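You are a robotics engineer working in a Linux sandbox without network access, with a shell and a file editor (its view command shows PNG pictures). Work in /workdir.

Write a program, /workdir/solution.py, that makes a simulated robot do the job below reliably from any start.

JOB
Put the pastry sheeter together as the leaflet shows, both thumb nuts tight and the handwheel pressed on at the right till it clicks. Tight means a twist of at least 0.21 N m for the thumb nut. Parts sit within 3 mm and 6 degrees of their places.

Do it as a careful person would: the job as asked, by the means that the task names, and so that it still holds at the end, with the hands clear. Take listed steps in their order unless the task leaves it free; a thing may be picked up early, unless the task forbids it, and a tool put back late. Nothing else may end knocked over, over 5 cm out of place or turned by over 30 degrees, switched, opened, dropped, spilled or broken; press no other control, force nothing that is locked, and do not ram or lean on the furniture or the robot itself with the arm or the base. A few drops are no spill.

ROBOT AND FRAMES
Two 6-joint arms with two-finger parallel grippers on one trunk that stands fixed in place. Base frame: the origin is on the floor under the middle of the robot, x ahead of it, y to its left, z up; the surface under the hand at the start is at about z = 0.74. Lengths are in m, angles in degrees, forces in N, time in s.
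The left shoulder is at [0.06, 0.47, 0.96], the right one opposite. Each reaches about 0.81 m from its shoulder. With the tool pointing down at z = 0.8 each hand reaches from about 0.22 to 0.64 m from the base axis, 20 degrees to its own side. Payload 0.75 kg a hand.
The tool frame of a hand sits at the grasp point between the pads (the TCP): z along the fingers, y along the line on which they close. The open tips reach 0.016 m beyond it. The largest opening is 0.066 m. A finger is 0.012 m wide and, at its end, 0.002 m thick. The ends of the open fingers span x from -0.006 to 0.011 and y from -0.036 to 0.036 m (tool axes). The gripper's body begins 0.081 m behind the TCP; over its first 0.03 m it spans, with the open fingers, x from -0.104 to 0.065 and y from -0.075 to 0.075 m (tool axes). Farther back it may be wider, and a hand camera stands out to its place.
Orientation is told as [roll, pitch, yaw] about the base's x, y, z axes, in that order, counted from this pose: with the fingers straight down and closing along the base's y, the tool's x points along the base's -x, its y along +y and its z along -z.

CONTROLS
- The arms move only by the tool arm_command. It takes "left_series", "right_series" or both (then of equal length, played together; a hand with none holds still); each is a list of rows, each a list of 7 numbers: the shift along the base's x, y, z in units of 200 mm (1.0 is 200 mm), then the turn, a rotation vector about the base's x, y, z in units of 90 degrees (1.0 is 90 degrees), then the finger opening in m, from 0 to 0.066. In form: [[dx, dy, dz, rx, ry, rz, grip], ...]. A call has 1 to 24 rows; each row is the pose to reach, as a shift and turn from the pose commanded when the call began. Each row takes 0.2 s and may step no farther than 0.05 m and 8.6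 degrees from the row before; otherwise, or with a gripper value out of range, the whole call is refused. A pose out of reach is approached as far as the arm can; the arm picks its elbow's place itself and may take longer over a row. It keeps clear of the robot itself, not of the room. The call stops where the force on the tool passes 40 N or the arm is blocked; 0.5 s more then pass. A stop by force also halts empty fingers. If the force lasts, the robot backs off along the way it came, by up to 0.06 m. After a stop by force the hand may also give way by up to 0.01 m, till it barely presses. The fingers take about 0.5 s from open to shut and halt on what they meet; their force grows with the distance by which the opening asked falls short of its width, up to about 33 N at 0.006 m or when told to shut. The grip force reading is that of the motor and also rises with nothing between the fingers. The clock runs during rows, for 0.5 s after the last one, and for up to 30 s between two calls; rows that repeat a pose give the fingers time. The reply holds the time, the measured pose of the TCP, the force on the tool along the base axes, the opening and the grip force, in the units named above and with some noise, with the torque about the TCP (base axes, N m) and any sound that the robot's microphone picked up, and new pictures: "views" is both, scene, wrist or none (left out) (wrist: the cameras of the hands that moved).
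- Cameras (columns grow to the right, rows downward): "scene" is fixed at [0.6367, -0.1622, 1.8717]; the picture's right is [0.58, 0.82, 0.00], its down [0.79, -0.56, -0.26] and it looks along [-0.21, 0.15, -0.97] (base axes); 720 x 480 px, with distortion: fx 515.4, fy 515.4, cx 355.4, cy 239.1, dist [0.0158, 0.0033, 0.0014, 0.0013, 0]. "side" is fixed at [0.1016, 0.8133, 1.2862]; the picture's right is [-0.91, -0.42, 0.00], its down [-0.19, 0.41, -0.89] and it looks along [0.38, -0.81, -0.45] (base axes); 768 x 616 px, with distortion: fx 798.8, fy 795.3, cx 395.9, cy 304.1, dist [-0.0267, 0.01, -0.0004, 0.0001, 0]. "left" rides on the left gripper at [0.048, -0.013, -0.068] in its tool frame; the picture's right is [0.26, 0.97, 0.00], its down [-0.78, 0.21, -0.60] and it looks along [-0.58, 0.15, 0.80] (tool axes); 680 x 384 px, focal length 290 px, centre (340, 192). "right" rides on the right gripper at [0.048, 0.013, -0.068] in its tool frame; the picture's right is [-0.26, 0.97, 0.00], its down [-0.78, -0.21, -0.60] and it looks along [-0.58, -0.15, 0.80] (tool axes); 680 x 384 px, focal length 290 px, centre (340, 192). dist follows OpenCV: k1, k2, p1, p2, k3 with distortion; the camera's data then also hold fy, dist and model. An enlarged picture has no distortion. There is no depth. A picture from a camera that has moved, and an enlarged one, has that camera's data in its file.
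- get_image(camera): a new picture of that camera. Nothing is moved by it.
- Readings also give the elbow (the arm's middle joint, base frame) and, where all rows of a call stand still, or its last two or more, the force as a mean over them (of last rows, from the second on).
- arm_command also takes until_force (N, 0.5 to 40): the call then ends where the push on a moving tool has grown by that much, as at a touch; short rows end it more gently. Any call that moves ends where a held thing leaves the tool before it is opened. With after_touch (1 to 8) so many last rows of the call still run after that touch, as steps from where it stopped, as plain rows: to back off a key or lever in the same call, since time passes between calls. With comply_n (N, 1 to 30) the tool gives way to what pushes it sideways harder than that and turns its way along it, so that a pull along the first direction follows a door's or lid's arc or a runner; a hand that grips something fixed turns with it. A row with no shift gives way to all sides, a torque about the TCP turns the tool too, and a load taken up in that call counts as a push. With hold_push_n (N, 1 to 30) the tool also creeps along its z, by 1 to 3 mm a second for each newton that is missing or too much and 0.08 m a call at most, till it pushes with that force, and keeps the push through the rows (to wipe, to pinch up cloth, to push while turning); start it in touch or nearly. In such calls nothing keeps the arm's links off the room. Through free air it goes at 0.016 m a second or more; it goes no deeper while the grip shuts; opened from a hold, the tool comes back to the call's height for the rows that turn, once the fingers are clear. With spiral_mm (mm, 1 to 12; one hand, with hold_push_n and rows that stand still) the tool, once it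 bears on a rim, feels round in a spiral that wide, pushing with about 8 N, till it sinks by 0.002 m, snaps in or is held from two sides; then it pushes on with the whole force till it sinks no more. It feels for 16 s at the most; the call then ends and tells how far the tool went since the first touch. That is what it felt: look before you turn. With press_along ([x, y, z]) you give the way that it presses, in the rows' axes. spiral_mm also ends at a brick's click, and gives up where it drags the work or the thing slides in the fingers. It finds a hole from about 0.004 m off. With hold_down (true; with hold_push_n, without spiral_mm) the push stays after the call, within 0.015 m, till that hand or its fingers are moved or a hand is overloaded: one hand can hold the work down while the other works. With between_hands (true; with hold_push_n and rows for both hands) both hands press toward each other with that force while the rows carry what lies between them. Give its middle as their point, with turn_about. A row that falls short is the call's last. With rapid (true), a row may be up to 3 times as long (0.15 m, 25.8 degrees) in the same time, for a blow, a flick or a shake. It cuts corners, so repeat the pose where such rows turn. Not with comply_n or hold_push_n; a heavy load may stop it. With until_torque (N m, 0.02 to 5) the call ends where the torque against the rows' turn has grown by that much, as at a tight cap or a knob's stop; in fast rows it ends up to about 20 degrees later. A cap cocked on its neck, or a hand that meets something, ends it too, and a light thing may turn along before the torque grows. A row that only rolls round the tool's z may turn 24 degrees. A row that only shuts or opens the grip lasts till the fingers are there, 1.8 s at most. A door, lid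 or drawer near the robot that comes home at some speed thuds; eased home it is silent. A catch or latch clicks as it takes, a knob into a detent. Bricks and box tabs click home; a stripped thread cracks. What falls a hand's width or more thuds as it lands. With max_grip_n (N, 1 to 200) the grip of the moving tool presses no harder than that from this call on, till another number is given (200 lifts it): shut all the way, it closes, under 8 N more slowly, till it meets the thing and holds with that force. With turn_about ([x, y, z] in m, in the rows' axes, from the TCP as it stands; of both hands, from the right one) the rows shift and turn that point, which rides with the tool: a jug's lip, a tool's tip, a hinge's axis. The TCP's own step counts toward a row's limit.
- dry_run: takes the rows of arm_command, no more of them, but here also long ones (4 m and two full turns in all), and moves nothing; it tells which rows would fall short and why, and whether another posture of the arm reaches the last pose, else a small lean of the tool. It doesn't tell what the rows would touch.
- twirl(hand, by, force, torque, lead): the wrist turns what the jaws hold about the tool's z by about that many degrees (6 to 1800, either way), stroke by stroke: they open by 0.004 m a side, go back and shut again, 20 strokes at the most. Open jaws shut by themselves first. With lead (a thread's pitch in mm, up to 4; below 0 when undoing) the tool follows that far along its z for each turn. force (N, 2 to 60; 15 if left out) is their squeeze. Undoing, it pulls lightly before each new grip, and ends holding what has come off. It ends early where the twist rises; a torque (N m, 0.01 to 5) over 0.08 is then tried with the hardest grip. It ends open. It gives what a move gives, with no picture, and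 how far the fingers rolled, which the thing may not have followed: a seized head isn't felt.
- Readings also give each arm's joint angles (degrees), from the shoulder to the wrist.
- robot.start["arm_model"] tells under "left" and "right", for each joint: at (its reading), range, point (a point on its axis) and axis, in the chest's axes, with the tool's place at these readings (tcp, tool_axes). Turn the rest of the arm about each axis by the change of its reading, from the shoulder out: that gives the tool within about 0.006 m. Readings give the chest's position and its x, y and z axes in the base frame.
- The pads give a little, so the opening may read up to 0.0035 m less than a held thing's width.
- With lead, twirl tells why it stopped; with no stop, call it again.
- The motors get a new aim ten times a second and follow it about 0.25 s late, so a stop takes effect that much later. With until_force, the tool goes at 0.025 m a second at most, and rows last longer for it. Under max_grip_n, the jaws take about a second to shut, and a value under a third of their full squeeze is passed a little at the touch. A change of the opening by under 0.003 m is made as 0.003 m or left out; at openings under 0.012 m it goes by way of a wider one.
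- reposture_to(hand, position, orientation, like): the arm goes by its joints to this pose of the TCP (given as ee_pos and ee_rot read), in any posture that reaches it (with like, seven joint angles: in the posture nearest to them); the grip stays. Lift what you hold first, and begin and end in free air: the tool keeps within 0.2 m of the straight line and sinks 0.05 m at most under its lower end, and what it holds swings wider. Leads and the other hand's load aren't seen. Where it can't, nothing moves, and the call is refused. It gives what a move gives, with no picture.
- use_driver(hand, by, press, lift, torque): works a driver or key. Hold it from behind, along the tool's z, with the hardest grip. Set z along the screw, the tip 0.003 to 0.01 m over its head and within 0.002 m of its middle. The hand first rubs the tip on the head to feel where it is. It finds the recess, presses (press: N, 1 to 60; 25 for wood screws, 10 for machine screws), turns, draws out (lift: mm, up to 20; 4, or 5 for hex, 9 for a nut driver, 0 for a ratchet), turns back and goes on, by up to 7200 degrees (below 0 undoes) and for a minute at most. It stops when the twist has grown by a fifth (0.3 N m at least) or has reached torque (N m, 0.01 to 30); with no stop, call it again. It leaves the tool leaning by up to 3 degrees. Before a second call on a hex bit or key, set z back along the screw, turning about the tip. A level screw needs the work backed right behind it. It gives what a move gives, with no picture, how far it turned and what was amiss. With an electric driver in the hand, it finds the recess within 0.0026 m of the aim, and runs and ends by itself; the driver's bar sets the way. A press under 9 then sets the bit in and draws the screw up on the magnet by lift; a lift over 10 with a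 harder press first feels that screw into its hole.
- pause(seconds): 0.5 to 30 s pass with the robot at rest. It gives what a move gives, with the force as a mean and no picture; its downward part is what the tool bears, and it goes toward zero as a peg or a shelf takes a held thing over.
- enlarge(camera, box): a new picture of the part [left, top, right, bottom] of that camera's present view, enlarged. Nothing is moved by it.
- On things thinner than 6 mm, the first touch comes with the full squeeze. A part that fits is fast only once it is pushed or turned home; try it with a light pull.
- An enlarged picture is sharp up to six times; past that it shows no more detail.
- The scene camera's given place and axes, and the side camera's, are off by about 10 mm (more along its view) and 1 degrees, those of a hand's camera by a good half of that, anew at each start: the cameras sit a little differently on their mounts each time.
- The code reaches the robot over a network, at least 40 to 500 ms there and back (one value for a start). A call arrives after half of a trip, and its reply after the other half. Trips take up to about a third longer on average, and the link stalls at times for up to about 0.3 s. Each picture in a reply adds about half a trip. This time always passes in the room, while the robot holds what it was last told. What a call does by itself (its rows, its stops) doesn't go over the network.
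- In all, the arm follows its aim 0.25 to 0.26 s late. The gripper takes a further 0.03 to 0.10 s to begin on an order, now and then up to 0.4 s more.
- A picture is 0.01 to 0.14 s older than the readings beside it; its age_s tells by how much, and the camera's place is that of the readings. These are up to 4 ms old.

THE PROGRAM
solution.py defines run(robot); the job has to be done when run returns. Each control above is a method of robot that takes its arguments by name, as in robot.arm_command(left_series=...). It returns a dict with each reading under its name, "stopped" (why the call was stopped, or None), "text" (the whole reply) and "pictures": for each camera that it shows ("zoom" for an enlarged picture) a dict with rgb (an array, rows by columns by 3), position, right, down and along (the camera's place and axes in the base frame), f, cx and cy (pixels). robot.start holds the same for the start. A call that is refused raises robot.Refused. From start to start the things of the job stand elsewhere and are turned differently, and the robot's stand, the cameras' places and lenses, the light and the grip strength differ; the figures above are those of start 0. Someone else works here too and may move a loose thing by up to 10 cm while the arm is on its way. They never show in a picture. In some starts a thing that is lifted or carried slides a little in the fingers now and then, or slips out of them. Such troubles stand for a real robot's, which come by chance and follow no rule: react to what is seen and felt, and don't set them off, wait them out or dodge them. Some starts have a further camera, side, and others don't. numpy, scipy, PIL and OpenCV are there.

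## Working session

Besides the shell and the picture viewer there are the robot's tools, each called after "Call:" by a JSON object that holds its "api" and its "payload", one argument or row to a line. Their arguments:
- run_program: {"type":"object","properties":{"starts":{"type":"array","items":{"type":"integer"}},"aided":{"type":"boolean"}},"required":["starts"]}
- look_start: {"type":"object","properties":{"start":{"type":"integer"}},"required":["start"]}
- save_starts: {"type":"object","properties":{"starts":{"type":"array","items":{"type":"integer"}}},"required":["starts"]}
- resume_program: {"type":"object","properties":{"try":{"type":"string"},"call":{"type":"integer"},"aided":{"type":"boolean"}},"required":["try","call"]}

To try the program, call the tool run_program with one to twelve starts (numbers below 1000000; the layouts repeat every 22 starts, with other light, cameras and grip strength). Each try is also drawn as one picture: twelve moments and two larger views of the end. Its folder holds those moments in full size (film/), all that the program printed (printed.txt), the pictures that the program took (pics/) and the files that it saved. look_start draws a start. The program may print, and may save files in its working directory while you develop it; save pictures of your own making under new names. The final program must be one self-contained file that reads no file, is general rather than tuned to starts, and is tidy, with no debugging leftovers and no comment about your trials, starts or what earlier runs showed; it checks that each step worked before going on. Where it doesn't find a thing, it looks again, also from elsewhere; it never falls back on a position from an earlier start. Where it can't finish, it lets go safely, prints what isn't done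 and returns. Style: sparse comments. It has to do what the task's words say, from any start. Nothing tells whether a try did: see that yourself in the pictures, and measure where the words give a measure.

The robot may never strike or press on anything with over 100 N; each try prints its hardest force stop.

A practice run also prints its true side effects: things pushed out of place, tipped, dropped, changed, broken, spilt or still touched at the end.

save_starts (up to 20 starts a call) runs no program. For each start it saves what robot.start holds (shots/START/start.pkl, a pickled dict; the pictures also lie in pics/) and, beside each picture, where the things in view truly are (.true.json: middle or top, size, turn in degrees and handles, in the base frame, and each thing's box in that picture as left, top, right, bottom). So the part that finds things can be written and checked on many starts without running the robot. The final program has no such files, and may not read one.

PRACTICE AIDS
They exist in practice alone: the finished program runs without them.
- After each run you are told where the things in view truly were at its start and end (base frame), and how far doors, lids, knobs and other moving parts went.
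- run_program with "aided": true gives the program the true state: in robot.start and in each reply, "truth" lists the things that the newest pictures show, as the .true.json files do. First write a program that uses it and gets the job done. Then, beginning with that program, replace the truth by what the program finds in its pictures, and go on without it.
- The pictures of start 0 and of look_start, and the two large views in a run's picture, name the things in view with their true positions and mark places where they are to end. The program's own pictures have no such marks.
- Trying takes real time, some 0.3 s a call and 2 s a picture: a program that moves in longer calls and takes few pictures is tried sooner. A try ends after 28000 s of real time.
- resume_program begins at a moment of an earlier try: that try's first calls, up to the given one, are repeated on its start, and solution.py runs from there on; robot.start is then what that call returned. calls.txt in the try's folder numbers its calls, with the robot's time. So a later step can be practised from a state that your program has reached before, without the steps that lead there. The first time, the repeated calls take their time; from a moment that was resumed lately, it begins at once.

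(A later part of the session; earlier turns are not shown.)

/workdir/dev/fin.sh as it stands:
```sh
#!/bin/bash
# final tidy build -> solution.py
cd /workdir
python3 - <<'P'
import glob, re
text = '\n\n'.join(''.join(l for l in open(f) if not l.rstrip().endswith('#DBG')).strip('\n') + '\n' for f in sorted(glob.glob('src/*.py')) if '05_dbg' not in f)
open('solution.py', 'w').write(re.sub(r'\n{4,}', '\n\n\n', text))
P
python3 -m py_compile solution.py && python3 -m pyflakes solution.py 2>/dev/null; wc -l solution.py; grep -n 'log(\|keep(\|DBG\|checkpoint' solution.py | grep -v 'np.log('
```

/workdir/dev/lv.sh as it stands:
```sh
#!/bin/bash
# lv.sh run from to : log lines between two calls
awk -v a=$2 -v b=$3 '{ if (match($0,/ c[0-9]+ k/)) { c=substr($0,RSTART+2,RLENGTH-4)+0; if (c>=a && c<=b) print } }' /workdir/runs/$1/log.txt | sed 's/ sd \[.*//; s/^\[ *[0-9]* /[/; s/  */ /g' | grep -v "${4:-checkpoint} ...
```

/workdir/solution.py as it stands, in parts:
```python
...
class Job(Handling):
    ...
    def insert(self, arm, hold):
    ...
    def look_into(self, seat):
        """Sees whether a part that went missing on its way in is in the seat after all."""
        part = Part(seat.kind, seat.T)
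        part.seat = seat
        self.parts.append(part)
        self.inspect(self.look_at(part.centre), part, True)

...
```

```bash
cd /workdir; for d in $(ls -d runs/05[2-9]_* | xargs -n1 basename); do echo "--- $d"; dev/lv.sh $d 0 999 'checkpoint\|sheeter\|adrift' 140; done
```

```text
--- 052_start1255
[c136 k0] == flour pan
[c137 k1] guide left 2.4 p=[-21.3 -18.4 39.3] r=[117.3 112.6 -6.9]
[c139 k1] sight left wrong 0.5 score 0.83 n 535 [-0.25 0.7 0.68 0.08 -0. -0.09]
[c144 k2] pinched 1.9 [ 0.43 -0.29 0.25 0.01 -0.5 -0.21]
[c145 k2] drag [-5.76 0.41 -0. ] [ 1.68 1.06 0.11 -0.16 0.22 0.38]
[c146 k2] drag [-5.76 0.41 -0. ] [ 1.6 1.3 0.37 0.11 -0.11 0.26]
[c147 k2] drag [-5.76 0.41 -0. ] [ 1.41 1.3 0.36 -0. -0.19 0.4 ]
[c148 k2] drag [-5.76 0.41 -0. ] [ 1.51 1.8 -0.04 -0. -0.19 0.4 ]
[c153 k2] sight left wrong 0.5 score 0.81 n 764 [-0.3 -0.06 0.01 0.09 -0.05 0.01]
[c153 k3] inspect flour pan 0.93 n 330 [-0.32 1.9 0.29 -0.08 -0.45 -0.21]
[c158 k4] sight left wrong 0.5 score 0.82 n 2027 [-0.22 0.03 0.46 -0.08 0.05 0.08]
[c158 k5] inspect flour pan 0.92 n 696 [-0.22 1.69 0.09 -0.18 -0.5 -0.29]
[c158 k6] END cpu 6 rss 218
--- 053_start1252
[c125 k0] == flour pan
[c126 k1] guide right 0.2 p=[-2. -0.8 39.9] r=[124.6 123.7 6.9]
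[c129 k1] sight right wrong 0.5 score 0.80 n 913 [ 0.06 0.12 0.55 -0.06 -0.11 0.03]
[c135 k2] pinched 44.1 [ 0.03 -0.23 -1.65 -0.08 -0.05 0.1 ]
[c136 k2] drag [-2.49 -2.2 -0. ] [ 1.6 -0.56 2.93 0.01 -0.31 0.18]
[c137 k2] drag [-2.49 -2.2 -0. ] [ 1.3 -0.56 1.74 0.03 -0.32 0.57]
[c138 k2] drag [-2.49 -2.2 -0. ] [ 1.41 -0.61 1.45 -0.07 -0.22 0.58]
[c139 k2] drag [-2.49 -2.2 -0. ] [ 1.53 -0.64 0.62 -0.08 -0.43 0.57]
[c144 k2] sight right wrong 0.5 score 0.79 n 1170 [ 0.03 0.45 0.45 -0.06 -0.07 0.03]
[c144 k3] inspect flour pan 0.94 n 366 [-0.62 0.36 1.1 0.44 -0.27 0.11]
[c147 k4] sight right wrong 0.5 score 0.78 n 1631 [-0.12 -0.05 0.46 -0.02 0.06 -0.05]
[c147 k5] inspect flour pan 0.89 n 922 [-0.63 -0.24 0.22 0.02 -0.24 0.13]
[c147 k6] END cpu 7 rss 221
--- 054_start1234
[c114 k0] == flour pan
[c115 k1] guide right 7.9 p=[-0.4 33.5 40.2] r=[-110.7 109.8 29.1]
[c117 k1] sight right wrong 0.5 score 0.78 n 1021 [ 0.24 0.01 0.55 -0.14 0. 0.09]
[c125 k2] pinched 43.8 [ 0.32 0.05 0.95 0.03 -0.19 -0.03]
[c126 k2] drag [-0.04 -2.69 0. ] [-0.32 1.57 0.11 -0.1 0.01 0.2 ]
[c127 k2] drag [-0.04 -2.69 0. ] [-0.08 -0.21 0.23 -0. 0.01 0.12]
[c132 k2] sight right wrong 0.5 score 0.80 n 1384 [-0.54 0.27 0.67 -0.17 -0.03 -0.07]
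[c132 k3] inspect flour pan 0.93 n 311 [-0.85 -0.8 0.78 -0.18 -0.13 0.01]
[c135 k4] sight right wrong 0.5 score 0.78 n 1379 [-0.59 -0.12 0.22 0.02 -0.01 -0.01]
[c135 k5] inspect flour pan 0.85 n 870 [-0.44 -0.16 0.13 0.09 -0.52 0.38]
[c135 k6] END cpu 7 rss 219
```

```bash
cd /workdir; python3 - <<'P'
import sys; sys.path.insert(0,'/workdir/dev'); from ed import sub
sub('90', '''                troubles.append(trouble)
''', '''                print(f'Setback at the {seat.label}: {trouble}.')
                troubles.append(trouble)
''')
P
dev/fin.sh; awk 'length>130' solution.py; grep -n "open(\|pickle\|environ\|truth\|STOP_AT\|Halt" solution.py; diff dev/final_050.py solution.py; cp -r src src_bak_055; cp solution.py dev/final_055.py
```

```text
2864 solution.py
847c847
<     It can be carried by its grasps, and only steered by its guides."""
---
>     It is carried by its grasps, and steered in its seat by its guides."""
950a951
>     pan.guides = list(pan.grasps)
1001a1003,1008
>     def snags(self, T):
>         """The poses near the seated pose T in which either end of a long part is held up at the gate."""
>         ends = apply(T, self.kind.ends)
>         return [moved(T, np.r_[0, 0, 0, np.cross(self.way, b - a) * self.gates[-1] / norm(b - a) ** 2], a)
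>                 for a, b in (ends, ends[::-1]) if self.kind.long]
> 
1003c1010
<         """Whether a part in pose T is home at one end and held up near the gate at the other."""
---
>         """Whether a part in pose T can be slid home, or is home at one end and held up near the gate at the other."""
1005c1012,1016
<         return gaps[0] < 0.5 * self.gates[0] < gaps[1] < 1.3 * self.gates[0]
---
>         return gaps[1] < 9 * MM if self.free.any() else gaps[0] < 0.5 * self.gates[0] < gaps[1] < 1.3 * self.gates[0]
> 
>     def lee(self, T):
>         """The push towards its low side for a part in pose T."""
>         return self.snug * X * np.sign(T[0, 2]) * (abs(T[0, 2]) > 4 * DEG)
1378a1390,1400
>     def drag(self, shift):
>         """Makes a small level move against friction, aiming past its end as far as need be."""
>         goal = aim = moved(self.tool, shift)
>         for _ in range(4):
>             self.line(aim, pace=0.004, free=False)
>             lag = offset(goal, self.tool)[:3] * [1, 1, 0]
>             if norm(lag) < 0.7 * MM:
>                 break
>             aim = moved(aim, 0.6 * lag)
>         self.line(self.tool, free=False)
> 
2210,2213c2232,2238
<     """The arm and the hold that pinch the part's higher end right above its place in the seat."""
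<     end = max(apply(part.T, part.kind.ends), key=lambda point: point[2])
<     station = Station(part.kind, moved(seat.T, (end - seat.T[:3, 3]) * Z), part.kind.guides, place.arms)
<     station.strain[:, norm(station.tools[:, :3, 3] - end, axis=1) > part.shape.radius] = np.inf
---
>     """The arm and the hold that pinch a sliding part as it lies, or another's higher end right above its place."""
>     if seat.free.any():
>         station = Station(part.kind, part.T, part.kind.guides, place.arms)
>     else:
>         end = max(apply(part.T, part.kind.ends), key=lambda point: point[2])
>         station = Station(part.kind, moved(seat.T, (end - seat.T[:3, 3]) * Z), part.kind.guides, place.arms)
>         station.strain[:, norm(station.tools[:, :3, 3] - end, axis=1) > part.shape.radius] = np.inf
2297c2322,2323
<         for _ in range(5):
---
>         height = min(self.height(), self.hold.release)
>         for share in (0, 0.6, 0.6, 0.6):
2299,2300c2325,2327
<             if norm(stray) > 0.5 * MM:
<                 self.arm.line(moved(self.arm.tool, -stray), free=False)
---
>             if norm(stray) > 0.7 * MM:
>                 self.bias = self.bias - share * stray
>                 self.arm.line(self.tool(height), free=False)
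2430,2431d2456
<         if self.missing(seat.kind):
<             self.find(seat.kind)
2622c2647
<         fitting.bias = seat.snug * np.sign((fitting.hold.T[:3, 2] * X).round(2))
---
>         fitting.bias = seat.lee(fitting.hold.T)
2652,2653c2677
<         for scale in (1, 3):
<             part.T = expected
---
>         for part.T, scale in [(expected, 1), (expected, 3)] + [(T, 2) for T in seat.snags(expected)]:
2666,2667c2690,2692
<         slant, spread = norm(offset(part.T, seated)[3:]), np.sqrt(np.trace(np.linalg.inv(best.information)[:3, :3]))
<         shifted = shift > (2.1 if seat.free.any() else 2.4 if home or seat.screwed else 4) * MM
---
>         slant, slopes = norm(offset(part.T, seated)[3:]), [lever(part.T, end)[:3] for end in apply(part.T, part.kind.ends)]
>         spread = np.sqrt(max(np.trace(A @ np.linalg.solve(best.information, A.T)) for A in slopes))
>         play = min(1.9 + 0.3 * len(seat.failures), 2.8) if seat.free.any() else 2.4 if home or seat.screwed else 4
2669,2670c2694,2695
<         sure = shift + 2 * spread < 3 * MM and not seat.free.any()
<         return best.score, best.score > 0.45 and not shifted and not tilted, sure
---
>         sure = best.score > 0.65 and shift + 2 * spread < 3 * MM and not seat.free.any()
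>         return best.score, best.score > 0.45 and shift < play * MM and not tilted, sure
2698a2724,2730
>     def look_into(self, seat):
>         """Sees whether a part that went missing on its way in is in the seat after all."""
>         part = Part(seat.kind, seat.T)
>         part.seat = seat
>         self.parts.append(part)
>         self.inspect(self.look_at(part.centre), part, True)
> 
2700c2732
<         """Centres an end that has landed on top of its pin with a pinch, so that it drops on."""
---
>         """Slides a part the last bit to its place, or pinches an end that lies on top of its pin so that it drops on."""
2708a2741,2742
>         if seat.free.any():
>             arm.drag(seat.lee(part.T) + (seat.T - part.T)[:3, 3] * [1, 1, 0])
2710c2744
<         arm.line(backed_off(hold.tool))
---
>         arm.line(backed_off(arm.tool), free=False)
2788a2823,2826
>             if self.missing(seat.kind):
>                 self.find(seat.kind)
>             if self.missing(seat.kind) and seat.failures and not seat.short:
>                 return self.look_into(seat)
2805a2844
>                 print(f'Setback at the {seat.label}: {trouble}.')
```

Call:
{"api": "run_program", "payload": {
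  "starts": [1299,1300,1301,1303,1305,1307,1309,1311,1313,1315,1317,1318],
  "aided": false
}}

```text
start 1299: the program ran to its end; ended at 1578 s after 870 calls; force stops 0; side effects: none; picture: runs/055_start1299/film.png
truly, at the start (base frame, m): flour pan middle [0.474, -0.285, 0.763], turned -90.0 degrees; lower bearing middle [0.397, 0.502, 0.75], turned -87.0 degrees; lower bearing middle [0.347, 0.318, 0.768], turned 44.0 degrees; gap block middle [0.348, 0.424, 0.775], turned 173.0 degrees; gap block middle [0.45, 0.521, 0.757], turned 28.0 degrees; top block middle [0.556, 0.472, 0.768], turned 5.0 degrees; top block middle [0.479, -0.109, 0.768], turned 115.0 degrees; steel roller middle [0.565, 0.326, 0.777], turned 0.0 degrees; wooden roller middle [0.645, 0.334, 0.777], turned 0.0 degrees; dough table middle [0.554, -0.255, 0.766], turned -90.0 degrees; dough table middle [0.629, -0.333, 0.766], turned 88.0 degrees; finger guard middle [0.385, 0.045, 0.777], turned -90.0 degrees; bridge plate middle [0.481, 0.335, 0.777], turned -90.0 degrees; thumb nut middle [0.393, -0.214, 0.764], turned -145.0 degrees; thumb nut middle [0.372, -0.45, 0.749], turned 147.0 degrees; handwheel middle [0.407, -0.154, 0.793], turned 0.0 degrees
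truly, at the end (base frame, m): flour pan middle [0.555, 0.044, 0.778], turned -90.0 degrees; lower bearing middle [0.555, -0.041, 0.808], turned 90.0 degrees; lower bearing middle [0.555, 0.13, 0.808], turned -90.0 degrees; gap block middle [0.555, -0.04, 0.842], turned 90.0 degrees; gap block middle [0.556, 0.13, 0.842], turned -90.0 degrees; top block middle [0.555, 0.13, 0.876], turned 90.0 degrees; top block middle [0.555, -0.04, 0.876], turned 90.0 degrees; steel roller middle [0.554, 0.038, 0.815], turned 0.0 degrees; wooden roller middle [0.556, 0.045, 0.856], turned 0.0 degrees; dough table middle [0.617, 0.044, 0.832], turned -90.0 degrees; dough table middle [0.493, 0.044, 0.832], turned 90.0 degrees; finger guard middle [0.518, 0.044, 0.871], turned -90.0 degrees; bridge plate middle [0.555, 0.044, 0.904], turned -91.0 degrees; thumb nut middle [0.534, 0.13, 0.905], turned -117.0 degrees; thumb nut middle [0.576, -0.04, 0.905], turned 0.0 degrees; handwheel middle [0.554, -0.078, 0.815], turned 0.0 degrees
The left thumb nut holds 0.56 N m.
The right thumb nut holds 0.34 N m.
The handwheel has clicked.
The sheeter is put together.

start 1300: the program ran to its end; ended at 1512 s after 791 calls; force stops 0; side effects: none; picture: runs/055_start1300/film.png
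truly, at the start (base frame, m): flour pan middle [0.439, -0.445, 0.763], turned 84.0 degrees; lower bearing middle [0.396, 0.395, 0.768], turned -2.0 degrees; lower bearing middle [0.49, 0.422, 0.753], turned -12.0 degrees; gap block middle [0.36, 0.244, 0.775], turned 97.0 degrees; gap block middle [0.326, 0.173, 0.775], turned 170.0 degrees; top block middle [0.333, 0.307, 0.768], turned -14.0 degrees; top block middle [0.348, 0.098, 0.768], turned 53.0 degrees; steel roller middle [0.543, 0.252, 0.777], turned -2.0 degrees; wooden roller middle [0.623, 0.257, 0.777], turned -2.0 degrees; dough table middle [0.52, -0.37, 0.766], turned 89.0 degrees; dough table middle [0.637, -0.41, 0.76], turned -88.0 degrees; finger guard middle [0.352, -0.021, 0.777], turned -92.0 degrees; bridge plate middle [0.459, 0.264, 0.777], turned -92.0 degrees; thumb nut middle [0.304, -0.328, 0.764], turned -116.0 degrees; thumb nut middle [0.301, -0.467, 0.749], turned 131.0 degrees; handwheel middle [0.365, -0.221, 0.793], turned -2.0 degrees
truly, at the end (base frame, m): flour pan middle [0.521, -0.03, 0.778], turned -93.0 degrees; lower bearing middle [0.518, -0.114, 0.808], turned -93.0 degrees; lower bearing middle [0.526, 0.057, 0.808], turned 87.0 degrees; gap block middle [0.525, 0.057, 0.842], turned -93.0 degrees; gap block middle [0.518, -0.114, 0.842], turned 87.0 degrees; top block middle [0.526, 0.057, 0.876], turned -93.0 degrees; top block middle [0.518, -0.114, 0.876], turned 87.0 degrees; steel roller middle [0.522, -0.036, 0.815], turned 177.0 degrees; wooden roller middle [0.522, -0.028, 0.856], turned -3.0 degrees; dough table middle [0.584, -0.032, 0.832], turned -92.0 degrees; dough table middle [0.461, -0.025, 0.832], turned -93.0 degrees; finger guard middle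 [0.487, -0.027, 0.871], turned -93.0 degrees; bridge plate middle [0.522, -0.028, 0.904], turned -92.0 degrees; thumb nut middle [0.505, 0.057, 0.905], turned 121.0 degrees; thumb nut middle [0.539, -0.114, 0.905], turned -67.0 degrees; handwheel middle [0.517, -0.151, 0.815], turned -3.0 degrees
The left thumb nut holds 0.50 N m.
Setback at the right thumb nut: the thumb nut has shifted in the fingers.
The right thumb nut holds 0.45 N m.
The handwheel has clicked.
The sheeter is put together.

start 1301: the program ran to its end; ended at 1853 s after 984 calls; force stops 0; side effects: none; picture: runs/055_start1301/film.png
truly, at the start (base frame, m): flour pan middle [0.376, -0.429, 0.763], turned -98.0 degrees; lower bearing middle [0.44, 0.055, 0.768], turned -121.0 degrees; lower bearing middle [0.37, 0.138, 0.768], turned -1.0 degrees; gap block middle [0.307, -0.019, 0.775], turned 143.0 degrees; gap block middle [0.381, 0.383, 0.757], turned -1.0 degrees; top block middle [0.478, 0.366, 0.757], turned -14.0 degrees; top block middle [0.357, 0.037, 0.768], turned -98.0 degrees; steel roller middle [0.545, 0.165, 0.777], turned -8.0 degrees; wooden roller middle [0.626, 0.163, 0.777], turned -8.0 degrees; dough table middle [0.459, -0.41, 0.766], turned -98.0 degrees; dough table middle [0.579, -0.457, 0.766], turned 41.0 degrees; finger guard middle [0.33, -0.09, 0.777], turned -98.0 degrees; bridge plate middle [0.463, 0.185, 0.777], turned -98.0 degrees; thumb nut middle [0.275, -0.42, 0.764], turned -73.0 degrees; thumb nut middle [0.361, -0.544, 0.749], turned -147.0 degrees; handwheel middle [0.326, -0.29, 0.793], turned -8.0 degrees
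truly, at the end (base frame, m): flour pan middle [0.498, -0.112, 0.778], turned 82.0 degrees; lower bearing middle [0.487, -0.197, 0.808], turned 82.0 degrees; lower bearing middle [0.51, -0.028, 0.808], turned -98.0 degrees; gap block middle [0.487, -0.197, 0.842], turned 82.0 degrees; gap block middle [0.51, -0.028, 0.842], turned -98.0 degrees; top block middle [0.509, -0.028, 0.876], turned -97.0 degrees; top block middle [0.487, -0.196, 0.876], turned -98.0 degrees; steel roller middle [0.498, -0.119, 0.815], turned 172.0 degrees; wooden roller middle [0.498, -0.113, 0.856], turned -8.0 degrees; dough table middle [0.561, -0.12, 0.832], turned 82.0 degrees; dough table middle [0.437, -0.104, 0.832], turned 82.0 degrees; finger guard middle [0.464, -0.107, 0.871], turned 82.0 degrees; bridge plate middle [0.499, -0.112, 0.904], turned -98.0 degrees; thumb nut middle [0.489, -0.025, 0.905], turned 130.0 degrees; thumb nut middle [0.508, -0.2, 0.905], turned 98.0 degrees; handwheel middle [0.482, -0.234, 0.815], turned -8.0 degrees
Setback at the right lower bearing: the right arm fell short.
Setback at the right lower bearing: the lower bearing is no longer where it was.
Setback at the right lower bearing: the right arm was stopped: stopped in row 8 (right hand): the held thing left the tool; the commanded pose is now the measured one.
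Setback at the front dough table: the right arm was stopped: stopped in row 6 (right hand): the held thing left the tool; the commanded pose is now the measured one.
The left thumb nut holds 0.34 N m.
The right thumb nut holds 0.51 N m.
The handwheel has clicked.
The sheeter is put together.

start 1303: the program ran to its end; ended at 1666 s after 741 calls; force stops 0; side effects: none; picture: runs/055_start1303/film.png
truly, at the start (base frame, m): flour pan middle [0.437, -0.337, 0.763], turned -83.0 degrees; lower bearing middle [0.306, 0.211, 0.768], turned 102.0 degrees; lower bearing middle [0.328, 0.431, 0.76], turned 171.0 degrees; gap block middle [0.239, 0.205, 0.775], turned 119.0 degrees; gap block middle [0.226, 0.296, 0.775], turned -142.0 degrees; top block middle [0.305, 0.154, 0.768], turned 62.0 degrees; top block middle [0.287, 0.36, 0.768], turned -77.0 degrees; steel roller middle [0.446, 0.281, 0.777], turned 7.0 degrees; wooden roller middle [0.525, 0.3, 0.777], turned 7.0 degrees; dough table middle [0.512, -0.297, 0.766], turned -83.0 degrees; dough table middle [0.663, -0.318, 0.765], turned -148.0 degrees; finger guard middle [0.305, -0.021, 0.777], turned -83.0 degrees; bridge plate middle [0.362, 0.279, 0.777], turned -83.0 degrees; thumb nut middle [0.354, -0.317, 0.764], turned -83.0 degrees; thumb nut middle [0.356, -0.44, 0.764], turned -87.0 degrees; handwheel middle [0.353, -0.215, 0.793], turned 7.0 degrees
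truly, at the end (base frame, m): flour pan middle [0.473, 0.001, 0.778], turned -83.0 degrees; lower bearing middle [0.485, -0.084, 0.808], turned 97.0 degrees; lower bearing middle [0.462, 0.085, 0.808], turned 97.0 degrees; gap block middle [0.485, -0.084, 0.842], turned -83.0 degrees; gap block middle [0.463, 0.085, 0.842], turned 97.0 degrees; top block middle [0.484, -0.084, 0.876], turned -83.0 degrees; top block middle [0.462, 0.085, 0.876], turned 98.0 degrees; steel roller middle [0.474, -0.006, 0.815], turned 7.0 degrees; wooden roller middle [0.474, 0.0, 0.856], turned 7.0 degrees; dough table middle [0.535, 0.009, 0.832], turned 97.0 degrees; dough table middle [0.412, -0.008, 0.832], turned -82.0 degrees; finger guard middle [0.437, -0.003, 0.871], turned -83.0 degrees; bridge plate middle [0.474, 0.0, 0.904], turned 97.0 degrees; thumb nut middle [0.442, 0.082, 0.905], turned 171.0 degrees; thumb nut middle [0.505, -0.081, 0.905], turned 43.0 degrees; handwheel middle [0.489, -0.121, 0.815], turned 7.0 degrees
The left thumb nut holds 0.48 N m.
The right thumb nut holds 0.40 N m.
The handwheel has clicked.
The sheeter is put together.

start 1305: the program ran to its end; ended at 1650 s after 785 calls; force stops 0; side effects: none; picture: runs/055_start1305/film.png
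truly, at the start (base frame, m): flour pan middle [0.375, -0.377, 0.763], turned -88.0 degrees; lower bearing middle [0.339, 0.1, 0.768], turned -59.0 degrees; lower bearing middle [0.287, 0.327, 0.768], turned 3.0 degrees; gap block middle [0.373, 0.437, 0.757], turned -149.0 degrees; gap block middle [0.228, 0.211, 0.775], turned -24.0 degrees; top block middle [0.264, 0.079, 0.768], turned -94.0 degrees; top block middle [0.444, 0.089, 0.768], turned 128.0 degrees; steel roller middle [0.445, 0.237, 0.777], turned 2.0 degrees; wooden roller middle [0.525, 0.248, 0.777], turned 2.0 degrees; dough table middle [0.46, -0.366, 0.766], turned 93.0 degrees; dough table middle [0.607, -0.397, 0.765], turned -151.0 degrees; finger guard middle [0.275, -0.05, 0.777], turned -88.0 degrees; bridge plate middle [0.361, 0.243, 0.777], turned -88.0 degrees; thumb nut middle [0.252, -0.339, 0.764], turned 165.0 degrees; thumb nut middle [0.276, -0.413, 0.764], turned 38.0 degrees; handwheel middle [0.303, -0.248, 0.793], turned 2.0 degrees
truly, at the end (base frame, m): flour pan middle [0.445, -0.047, 0.778], turned 92.0 degrees; lower bearing middle [0.447, -0.13, 0.808], turned -88.0 degrees; lower bearing middle [0.442, 0.04, 0.808], turned -88.0 degrees; gap block middle [0.442, 0.04, 0.842], turned 92.0 degrees; gap block middle [0.448, -0.13, 0.842], turned 92.0 degrees; top block middle [0.447, -0.13, 0.876], turned -88.0 degrees; top block middle [0.442, 0.04, 0.876], turned -88.0 degrees; steel roller middle [0.445, -0.052, 0.815], turned 1.0 degrees; wooden roller middle [0.445, -0.045, 0.856], turned 2.0 degrees; dough table middle [0.507, -0.043, 0.832], turned -88.0 degrees; dough table middle [0.382, -0.048, 0.832], turned -88.0 degrees; finger guard middle [0.409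, -0.047, 0.871], turned -88.0 degrees; bridge plate middle [0.444, -0.045, 0.904], turned 92.0 degrees; thumb nut middle [0.421, 0.039, 0.905], turned 1.0 degrees; thumb nut middle [0.469, -0.129, 0.905], turned -174.0 degrees; handwheel middle [0.448, -0.167, 0.815], turned 1.0 degrees
Setback at the back dough table: the dough table is no longer where it was.
Setback at the finger guard: the finger guard has shifted in the fingers.
The left thumb nut holds 0.45 N m.
The right thumb nut holds 0.52 N m.
The handwheel has clicked.
The sheeter is put together.

start 1307: the program ran to its end; ended at 1829 s after 826 calls; force stops 0; side effects: none; picture: runs/055_start1307/film.png
truly, at the start (base frame, m): flour pan middle [0.454, -0.32, 0.763], turned -87.0 degrees; lower bearing middle [0.365, 0.174, 0.768], turned -61.0 degrees; lower bearing middle [0.441, 0.474, 0.75], turned 149.0 degrees; gap block middle [0.333, 0.404, 0.775], turned 108.0 degrees; gap block middle [0.441, 0.164, 0.775], turned -4.0 degrees; top block middle [0.506, 0.153, 0.768], turned 61.0 degrees; top block middle [0.367, 0.295, 0.768], turned 156.0 degrees; steel roller middle [0.511, 0.295, 0.777], turned 3.0 degrees; wooden roller middle [0.591, 0.308, 0.777], turned 3.0 degrees; dough table middle [0.533, -0.286, 0.766], turned -87.0 degrees; dough table middle [0.689, -0.348, 0.764], turned 6.0 degrees; finger guard middle [0.347, 0.004, 0.777], turned -87.0 degrees; bridge plate middle [0.427, 0.299, 0.777], turned -87.0 degrees; thumb nut middle [0.467, -0.205, 0.764], turned -104.0 degrees; thumb nut middle [0.335, -0.301, 0.764], turned -124.0 degrees; handwheel middle [0.38, -0.193, 0.793], turned 3.0 degrees
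truly, at the end (base frame, m): flour pan middle [0.517, 0.014, 0.778], turned -87.0 degrees; lower bearing middle [0.521, -0.071, 0.808], turned -87.0 degrees; lower bearing middle [0.513, 0.099, 0.808], turned -87.0 degrees; gap block middle [0.513, 0.099, 0.842], turned -87.0 degrees; gap block middle [0.522, -0.071, 0.842], turned 93.0 degrees; top block middle [0.522, -0.072, 0.876], turned 93.0 degrees; top block middle [0.512, 0.099, 0.876], turned 93.0 degrees; steel roller middle [0.518, 0.006, 0.815], turned 3.0 degrees; wooden roller middle [0.517, 0.013, 0.856], turned 3.0 degrees; dough table middle [0.579, 0.016, 0.832], turned 93.0 degrees; dough table middle [0.455, 0.01, 0.832], turned 93.0 degrees; finger guard middle [0.481, 0.012, 0.871], turned -87.0 degrees; bridge plate middle [0.517, 0.012, 0.904], turned 93.0 degrees; thumb nut middle [0.492, 0.097, 0.905], turned 169.0 degrees; thumb nut middle [0.542, -0.071, 0.905], turned 123.0 degrees; handwheel middle [0.524, -0.109, 0.815], turned 3.0 degrees
The left thumb nut holds 0.46 N m.
The right thumb nut holds 0.35 N m.
The handwheel has clicked.
The sheeter is put together.

start 1309: the program ran to its end; ended at 1656 s after 799 calls; force stops 0; side effects: none; picture: runs/055_start1309/film.png
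truly, at the start (base frame, m): flour pan middle [0.418, -0.348, 0.763], turned -92.0 degrees; lower bearing middle [0.349, 0.362, 0.768], turned 171.0 degrees; lower bearing middle [0.416, 0.407, 0.768], turned -138.0 degrees; gap block middle [0.307, 0.118, 0.775], turned 167.0 degrees; gap block middle [0.327, 0.411, 0.775], turned -90.0 degrees; top block middle [0.406, 0.137, 0.768], turned 159.0 degrees; top block middle [0.454, 0.131, 0.768], turned 31.0 degrees; steel roller middle [0.528, 0.26, 0.777], turned -2.0 degrees; wooden roller middle [0.608, 0.266, 0.777], turned -2.0 degrees; dough table middle [0.499, -0.321, 0.766], turned -92.0 degrees; dough table middle [0.59, -0.411, 0.766], turned -108.0 degrees; finger guard middle [0.339, -0.015, 0.777], turned -92.0 degrees; bridge plate middle [0.444, 0.271, 0.777], turned -92.0 degrees; thumb nut middle [0.309, -0.322, 0.764], turned -59.0 degrees; thumb nut middle [0.388, -0.462, 0.749], turned 80.0 degrees; handwheel middle [0.355, -0.214, 0.793], turned -2.0 degrees
truly, at the end (base frame, m): flour pan middle [0.509, -0.021, 0.778], turned -92.0 degrees; lower bearing middle [0.506, -0.106, 0.808], turned 88.0 degrees; lower bearing middle [0.512, 0.064, 0.808], turned 88.0 degrees; gap block middle [0.506, -0.106, 0.842], turned 88.0 degrees; gap block middle [0.513, 0.064, 0.842], turned 88.0 degrees; top block middle [0.512, 0.064, 0.876], turned 88.0 degrees; top block middle [0.507, -0.106, 0.876], turned 88.0 degrees; steel roller middle [0.509, -0.028, 0.815], turned -2.0 degrees; wooden roller middle [0.51, -0.022, 0.856], turned -2.0 degrees; dough table middle [0.571, -0.023, 0.832], turned -92.0 degrees; dough table middle [0.447, -0.02, 0.832], turned -92.0 degrees; finger guard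 middle [0.474, -0.02, 0.871], turned -92.0 degrees; bridge plate middle [0.509, -0.021, 0.904], turned -92.0 degrees; thumb nut middle [0.491, 0.065, 0.905], turned 163.0 degrees; thumb nut middle [0.528, -0.107, 0.905], turned -15.0 degrees; handwheel middle [0.505, -0.143, 0.815], turned -2.0 degrees
Setback at the left gap block: the gap block is no longer where it was.
Setback at the left top block: the fingers missed the top block.
Setback at the left thumb nut: the right arm was stopped: stopped in row 8 (right hand): the held thing left the tool; the commanded pose is now the measured one.
The left thumb nut holds 0.44 N m.
The right thumb nut holds 0.48 N m.
The handwheel has clicked.
The sheeter is put together.

start 1311: the program ran to its end; ended at 1423 s after 696 calls; force stops 0; side effects: none; picture: runs/055_start1311/film.png
truly, at the start (base frame, m): flour pan middle [0.382, -0.3, 0.763], turned -89.0 degrees; lower bearing middle [0.367, 0.451, 0.768], turned 129.0 degrees; lower bearing middle [0.269, 0.4, 0.768], turned 123.0 degrees; gap block middle [0.388, 0.196, 0.775], turned -84.0 degrees; gap block middle [0.296, 0.267, 0.775], turned -89.0 degrees; top block middle [0.272, 0.229, 0.768], turned -74.0 degrees; top block middle [0.279, 0.177, 0.768], turned 101.0 degrees; steel roller middle [0.465, 0.313, 0.777], turned 1.0 degrees; wooden roller middle [0.545, 0.322, 0.777], turned 1.0 degrees; dough table middle [0.462, -0.269, 0.766], turned -89.0 degrees; dough table middle [0.552, -0.268, 0.766], turned -89.0 degrees; finger guard middle [0.289, 0.029, 0.777], turned -89.0 degrees; bridge plate middle [0.38, 0.32, 0.777], turned -89.0 degrees; thumb nut middle [0.263, -0.304, 0.764], turned -12.0 degrees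; thumb nut middle [0.28, -0.418, 0.749], turned -13.0 degrees; handwheel middle [0.313, -0.169, 0.793], turned 1.0 degrees
truly, at the end (base frame, m): flour pan middle [0.458, 0.031, 0.778], turned 91.0 degrees; lower bearing middle [0.458, 0.117, 0.808], turned 91.0 degrees; lower bearing middle [0.459, -0.054, 0.808], turned -90.0 degrees; gap block middle [0.459, -0.054, 0.842], turned -89.0 degrees; gap block middle [0.458, 0.117, 0.842], turned 91.0 degrees; top block middle [0.458, 0.116, 0.876], turned 91.0 degrees; top block middle [0.459, -0.054, 0.876], turned -89.0 degrees; steel roller middle [0.459, 0.024, 0.815], turned 1.0 degrees; wooden roller middle [0.459, 0.03, 0.856], turned 0.0 degrees; dough table middle [0.397, 0.031, 0.832], turned 91.0 degrees; dough table middle [0.521, 0.031, 0.832], turned -89.0 degrees; finger guard middle [0.422, 0.032, 0.871], turned -90.0 degrees; bridge plate middle [0.459, 0.03, 0.904], turned 91.0 degrees; thumb nut middle [0.437, 0.116, 0.905], turned -116.0 degrees; thumb nut middle [0.48, -0.054, 0.905], turned -166.0 degrees; handwheel middle [0.46, -0.091, 0.815], turned 0.0 degrees
The left thumb nut holds 0.54 N m.
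The right thumb nut holds 0.43 N m.
The handwheel has clicked.
The sheeter is put together.

start 1313: the program ran to its end; ended at 1848 s after 893 calls; force stops 0; side effects: none; picture: runs/055_start1313/film.png
truly, at the start (base frame, m): flour pan middle [0.426, -0.442, 0.763], turned -89.0 degrees; lower bearing middle [0.256, 0.325, 0.768], turned 119.0 degrees; lower bearing middle [0.35, 0.075, 0.768], turned 6.0 degrees; gap block middle [0.315, 0.161, 0.775], turned -146.0 degrees; gap block middle [0.612, 0.278, 0.76], turned 11.0 degrees; top block middle [0.251, 0.244, 0.768], turned 163.0 degrees; top block middle [0.473, 0.389, 0.75], turned -132.0 degrees; steel roller middle [0.471, 0.213, 0.777], turned 3.0 degrees; wooden roller middle [0.551, 0.226, 0.777], turned 3.0 degrees; dough table middle [0.495, -0.31, 0.766], turned -1.0 degrees; dough table middle [0.58, -0.466, 0.766], turned 101.0 degrees; finger guard middle [0.307, -0.078, 0.777], turned -87.0 degrees; bridge plate middle [0.386, 0.217, 0.777], turned -87.0 degrees; thumb nut middle [0.329, -0.349, 0.764], turned -142.0 degrees; thumb nut middle [0.316, -0.494, 0.764], turned -66.0 degrees; handwheel middle [0.339, -0.275, 0.793], turned 3.0 degrees
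truly, at the end (base frame, m): flour pan middle [0.477, -0.068, 0.778], turned 92.0 degrees; lower bearing middle [0.472, 0.016, 0.808], turned -87.0 degrees; lower bearing middle [0.48, -0.154, 0.808], turned -87.0 degrees; gap block middle [0.48, -0.154, 0.842], turned 93.0 degrees; gap block middle [0.473, 0.016, 0.842], turned 93.0 degrees; top block middle [0.473, 0.016, 0.876], turned -87.0 degrees; top block middle [0.48, -0.154, 0.876], turned 93.0 degrees; steel roller middle [0.476, -0.076, 0.815], turned 3.0 degrees; wooden roller middle [0.476, -0.07, 0.856], turned 3.0 degrees; dough table middle [0.538, -0.065, 0.832], turned 93.0 degrees; dough table middle [0.414, -0.073, 0.832], turned -87.0 degrees; finger guard middle [0.44, -0.071, 0.871], turned -87.0 degrees; bridge plate middle [0.477, -0.068, 0.904], turned -87.0 degrees; thumb nut middle [0.451, 0.015, 0.905], turned 102.0 degrees; thumb nut middle [0.502, -0.153, 0.905], turned -103.0 degrees; handwheel middle [0.482, -0.191, 0.815], turned 3.0 degrees
Setback at the flour pan: the right arm was stopped: stopped in row 1 (right hand): the held thing left the tool; the commanded pose is now the measured one.
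Setback at the flour pan: the right arm was stopped: stopped in row 7 (right hand): the held thing left the tool; the commanded pose is now the measured one.
Setback at the bridge plate: the left arm was stopped: stopped in row 6 (left hand): the held thing left the tool; the commanded pose is now the measured one.
The left thumb nut holds 0.41 N m.
Setback at the right thumb nut: the thumb nut cannot be made out in the hand.
Setback at the right thumb nut: the right arm was stopped: stopped in row 1 (right hand): the held thing left the tool; the commanded pose is now the measured one.
Setback at the right thumb nut: the thumb nut has slipped out.
The right thumb nut holds 0.44 N m.
The handwheel has clicked.
The sheeter is put together.

start 1315: the program ran to its end; ended at 1563 s after 749 calls; force stops 0; side effects: none; picture: runs/055_start1315/film.png
truly, at the start (base frame, m): flour pan middle [0.347, -0.325, 0.763], turned 96.0 degrees; lower bearing middle [0.357, 0.459, 0.75], turned 40.0 degrees; lower bearing middle [0.464, 0.129, 0.768], turned 103.0 degrees; gap block middle [0.356, 0.249, 0.775], turned -141.0 degrees; gap block middle [0.287, 0.031, 0.775], turned 25.0 degrees; top block middle [0.312, 0.175, 0.768], turned -41.0 degrees; top block middle [0.336, -0.104, 0.768], turned -74.0 degrees; steel roller middle [0.538, 0.245, 0.777], turned -9.0 degrees; wooden roller middle [0.619, 0.241, 0.777], turned -9.0 degrees; dough table middle [0.436, -0.327, 0.766], turned -99.0 degrees; dough table middle [0.525, -0.342, 0.766], turned -99.0 degrees; finger guard middle [0.316, -0.004, 0.777], turned -99.0 degrees; bridge plate middle [0.456, 0.267, 0.777], turned -99.0 degrees; thumb nut middle [0.249, -0.311, 0.764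], turned 84.0 degrees; thumb nut middle [0.286, -0.45, 0.755], turned -26.0 degrees; handwheel middle [0.306, -0.203, 0.793], turned -9.0 degrees
truly, at the end (base frame, m): flour pan middle [0.484, -0.029, 0.778], turned -99.0 degrees; lower bearing middle [0.471, -0.115, 0.808], turned -99.0 degrees; lower bearing middle [0.498, 0.053, 0.808], turned 81.0 degrees; gap block middle [0.498, 0.053, 0.842], turned 81.0 degrees; gap block middle [0.47, -0.115, 0.842], turned 81.0 degrees; top block middle [0.498, 0.053, 0.876], turned 81.0 degrees; top block middle [0.47, -0.115, 0.876], turned 80.0 degrees; steel roller middle [0.483, -0.038, 0.815], turned -9.0 degrees; wooden roller middle [0.485, -0.032, 0.856], turned -9.0 degrees; dough table middle [0.423, -0.021, 0.832], turned 81.0 degrees; dough table middle [0.545, -0.041, 0.832], turned 81.0 degrees; finger guard middle [0.449, -0.025, 0.871], turned -100.0 degrees; bridge plate middle [0.484, -0.031, 0.904], turned -99.0 degrees; thumb nut middle [0.477, 0.056, 0.905], turned -143.0 degrees; thumb nut middle [0.491, -0.118, 0.905], turned -153.0 degrees; handwheel middle [0.465, -0.152, 0.815], turned -9.0 degrees
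The left thumb nut holds 0.46 N m.
The right thumb nut holds 0.48 N m.
The handwheel has clicked.
The sheeter is put together.

start 1317: the program ran to its end; ended at 1834 s after 995 calls; force stops 0; side effects: none; picture: runs/055_start1317/film.png
truly, at the start (base frame, m): flour pan middle [0.444, -0.429, 0.763], turned -71.0 degrees; lower bearing middle [0.355, 0.208, 0.768], turned 170.0 degrees; lower bearing middle [0.426, 0.331, 0.768], turned -25.0 degrees; gap block middle [0.5, 0.067, 0.775], turned 124.0 degrees; gap block middle [0.367, 0.056, 0.775], turned -126.0 degrees; top block middle [0.405, 0.106, 0.768], turned -160.0 degrees; top block middle [0.432, 0.04, 0.768], turned -121.0 degrees; steel roller middle [0.565, 0.201, 0.777], turned -2.0 degrees; wooden roller middle [0.646, 0.207, 0.777], turned -2.0 degrees; dough table middle [0.539, -0.38, 0.766], turned -92.0 degrees; dough table middle [0.629, -0.383, 0.766], turned -92.0 degrees; finger guard middle [0.378, -0.075, 0.777], turned -92.0 degrees; bridge plate middle [0.481, 0.212, 0.777], turned -92.0 degrees; thumb nut middle [0.346, -0.336, 0.764], turned -49.0 degrees; thumb nut middle [0.361, -0.479, 0.764], turned 153.0 degrees; handwheel middle [0.394, -0.274, 0.793], turned -2.0 degrees
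truly, at the end (base frame, m): flour pan middle [0.547, -0.08, 0.778], turned -92.0 degrees; lower bearing middle [0.544, -0.165, 0.808], turned 88.0 degrees; lower bearing middle [0.55, 0.005, 0.808], turned -92.0 degrees; gap block middle [0.55, 0.005, 0.842], turned -92.0 degrees; gap block middle [0.545, -0.165, 0.842], turned -92.0 degrees; top block middle [0.545, -0.165, 0.876], turned -92.0 degrees; top block middle [0.551, 0.004, 0.876], turned 88.0 degrees; steel roller middle [0.547, -0.087, 0.815], turned 178.0 degrees; wooden roller middle [0.548, -0.081, 0.856], turned -2.0 degrees; dough table middle [0.485, -0.078, 0.832], turned 88.0 degrees; dough table middle [0.61, -0.082, 0.832], turned -92.0 degrees; finger guard middle [0.511, -0.079, 0.871], turned -92.0 degrees; bridge plate middle [0.548, -0.08, 0.904], turned -92.0 degrees; thumb nut middle [0.529, 0.005, 0.905], turned -156.0 degrees; thumb nut middle [0.566, -0.166, 0.905], turned -90.0 degrees; handwheel middle [0.544, -0.202, 0.815], turned -2.0 degrees
Setback at the flour pan: the flour pan does not sit right.
Setback at the steel roller: the fingers missed the top block.
The left thumb nut holds 0.46 N m.
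The right thumb nut holds 0.43 N m.
The handwheel has clicked.
The sheeter is put together.

start 1318: the program ran to its end; ended at 1782 s after 942 calls; force stops 0; side effects: none; picture: runs/055_start1318/film.png
truly, at the start (base frame, m): flour pan middle [0.341, -0.461, 0.763], turned -104.0 degrees; lower bearing middle [0.408, 0.298, 0.768], turned 139.0 degrees; lower bearing middle [0.491, 0.279, 0.768], turned -121.0 degrees; gap block middle [0.383, -0.01, 0.775], turned 167.0 degrees; gap block middle [0.379, 0.111, 0.775], turned 168.0 degrees; top block middle [0.442, 0.022, 0.768], turned -98.0 degrees; top block middle [0.49, -0.009, 0.768], turned -128.0 degrees; steel roller middle [0.58, 0.109, 0.777], turned -14.0 degrees; wooden roller middle [0.66, 0.097, 0.777], turned -14.0 degrees; dough table middle [0.426, -0.452, 0.766], turned -104.0 degrees; dough table middle [0.558, -0.525, 0.765], turned -59.0 degrees; finger guard middle [0.336, -0.119, 0.777], turned -104.0 degrees; bridge plate middle [0.501, 0.138, 0.777], turned -104.0 degrees; thumb nut middle [0.215, -0.453, 0.764], turned -55.0 degrees; thumb nut middle [0.256, -0.502, 0.764], turned -27.0 degrees; handwheel middle [0.308, -0.317, 0.793], turned -14.0 degrees
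truly, at the end (base frame, m): flour pan middle [0.501, -0.16, 0.778], turned 76.0 degrees; lower bearing middle [0.523, -0.079, 0.808], turned 76.0 degrees; lower bearing middle [0.48, -0.244, 0.808], turned 76.0 degrees; gap block middle [0.479, -0.244, 0.842], turned 75.0 degrees; gap block middle [0.522, -0.078, 0.842], turned 76.0 degrees; top block middle [0.522, -0.079, 0.876], turned -105.0 degrees; top block middle [0.48, -0.243, 0.876], turned -104.0 degrees; steel roller middle [0.5, -0.168, 0.815], turned 166.0 degrees; wooden roller middle [0.501, -0.161, 0.856], turned 165.0 degrees; dough table middle [0.562, -0.176, 0.832], turned 76.0 degrees; dough table middle [0.44, -0.146, 0.832], turned -104.0 degrees; finger guard middle [0.466, -0.152, 0.871], turned -104.0 degrees; bridge plate middle [0.502, -0.162, 0.904], turned -104.0 degrees; thumb nut middle [0.502, -0.074, 0.905], turned 93.0 degrees; thumb nut middle [0.5, -0.249, 0.905], turned 122.0 degrees; handwheel middle [0.471, -0.28, 0.815], turned -14.0 degrees
The left thumb nut holds 0.46 N m.
The right thumb nut holds 0.48 N m.
The handwheel has clicked.
The sheeter is put together.
```

```bash
cd /workdir && cmp solution.py dev/final_055.py && echo same && python3 -m py_compile solution.py && wc -l solution.py && ls -d runs/055* && ls runs/055_start1313 && grep -nE "open\(|imwrite|np\.save|pickle|truth" solution.py | head
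```

```text
same
2864 solution.py
runs/055_start1299
runs/055_start1300
runs/055_start1301
runs/055_start1303
runs/055_start1305
runs/055_start1307
runs/055_start1309
runs/055_start1311
runs/055_start1313
runs/055_start1315
runs/055_start1317
runs/055_start1318
calls.txt
film
film.png
pics
printed.txt
solution.py
```

```bash
cd /workdir && for d in runs/055_start*; do echo "=== $d"; cat $d/printed.txt | cut -c1-200 | head -60; done
```

```text
=== runs/055_start1299
The left thumb nut holds 0.56 N m.
The right thumb nut holds 0.34 N m.
The handwheel has clicked.
The sheeter is put together.
=== runs/055_start1300
The left thumb nut holds 0.50 N m.
Setback at the right thumb nut: the thumb nut has shifted in the fingers.
The right thumb nut holds 0.45 N m.
The handwheel has clicked.
The sheeter is put together.
=== runs/055_start1301
Setback at the right lower bearing: the right arm fell short.
Setback at the right lower bearing: the lower bearing is no longer where it was.
Setback at the right lower bearing: the right arm was stopped: stopped in row 8 (right hand): the held thing left the tool; the commanded pose is now the measured one.
Setback at the front dough table: the right arm was stopped: stopped in row 6 (right hand): the held thing left the tool; the commanded pose is now the measured one.
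The left thumb nut holds 0.34 N m.
The right thumb nut holds 0.51 N m.
The handwheel has clicked.
The sheeter is put together.
=== runs/055_start1303
The left thumb nut holds 0.48 N m.
The right thumb nut holds 0.40 N m.
The handwheel has clicked.
The sheeter is put together.
=== runs/055_start1305
Setback at the back dough table: the dough table is no longer where it was.
Setback at the finger guard: the finger guard has shifted in the fingers.
The left thumb nut holds 0.45 N m.
The right thumb nut holds 0.52 N m.
The handwheel has clicked.
The sheeter is put together.
=== runs/055_start1307
The left thumb nut holds 0.46 N m.
The right thumb nut holds 0.35 N m.
The handwheel has clicked.
The sheeter is put together.
=== runs/055_start1309
Setback at the left gap block: the gap block is no longer where it was.
Setback at the left top block: the fingers missed the top block.
Setback at the left thumb nut: the right arm was stopped: stopped in row 8 (right hand): the held thing left the tool; the commanded pose is now the measured one.
The left thumb nut holds 0.44 N m.
The right thumb nut holds 0.48 N m.
The handwheel has clicked.
The sheeter is put together.
=== runs/055_start1311
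The left thumb nut holds 0.54 N m.
The right thumb nut holds 0.43 N m.
The handwheel has clicked.
The sheeter is put together.
=== runs/055_start1313
Setback at the flour pan: the right arm was stopped: stopped in row 1 (right hand): the held thing left the tool; the commanded pose is now the measured one.
Setback at the flour pan: the right arm was stopped: stopped in row 7 (right hand): the held thing left the tool; the commanded pose is now the measured one.
Setback at the bridge plate: the left arm was stopped: stopped in row 6 (left hand): the held thing left the tool; the commanded pose is now the measured one.
The left thumb nut holds 0.41 N m.
Setback at the right thumb nut: the thumb nut cannot be made out in the hand.
Setback at the right thumb nut: the right arm was stopped: stopped in row 1 (right hand): the held thing left the tool; the commanded pose is now the measured one.
Setback at the right thumb nut: the thumb nut has slipped out.
The right thumb nut holds 0.44 N m.
The handwheel has clicked.
The sheeter is put together.
=== runs/055_start1315
The left thumb nut holds 0.46 N m.
The right thumb nut holds 0.48 N m.
The handwheel has clicked.
The sheeter is put together.
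=== runs/055_start1317
Setback at the flour pan: the flour pan does not sit right.
Setback at the steel roller: the fingers missed the top block.
The left thumb nut holds 0.46 N m.
The right thumb nut holds 0.43 N m.
The handwheel has clicked.
The sheeter is put together.
=== runs/055_start1318
The left thumb nut holds 0.46 N m.
The right thumb nut holds 0.48 N m.
The handwheel has clicked.
The sheeter is put together.
```

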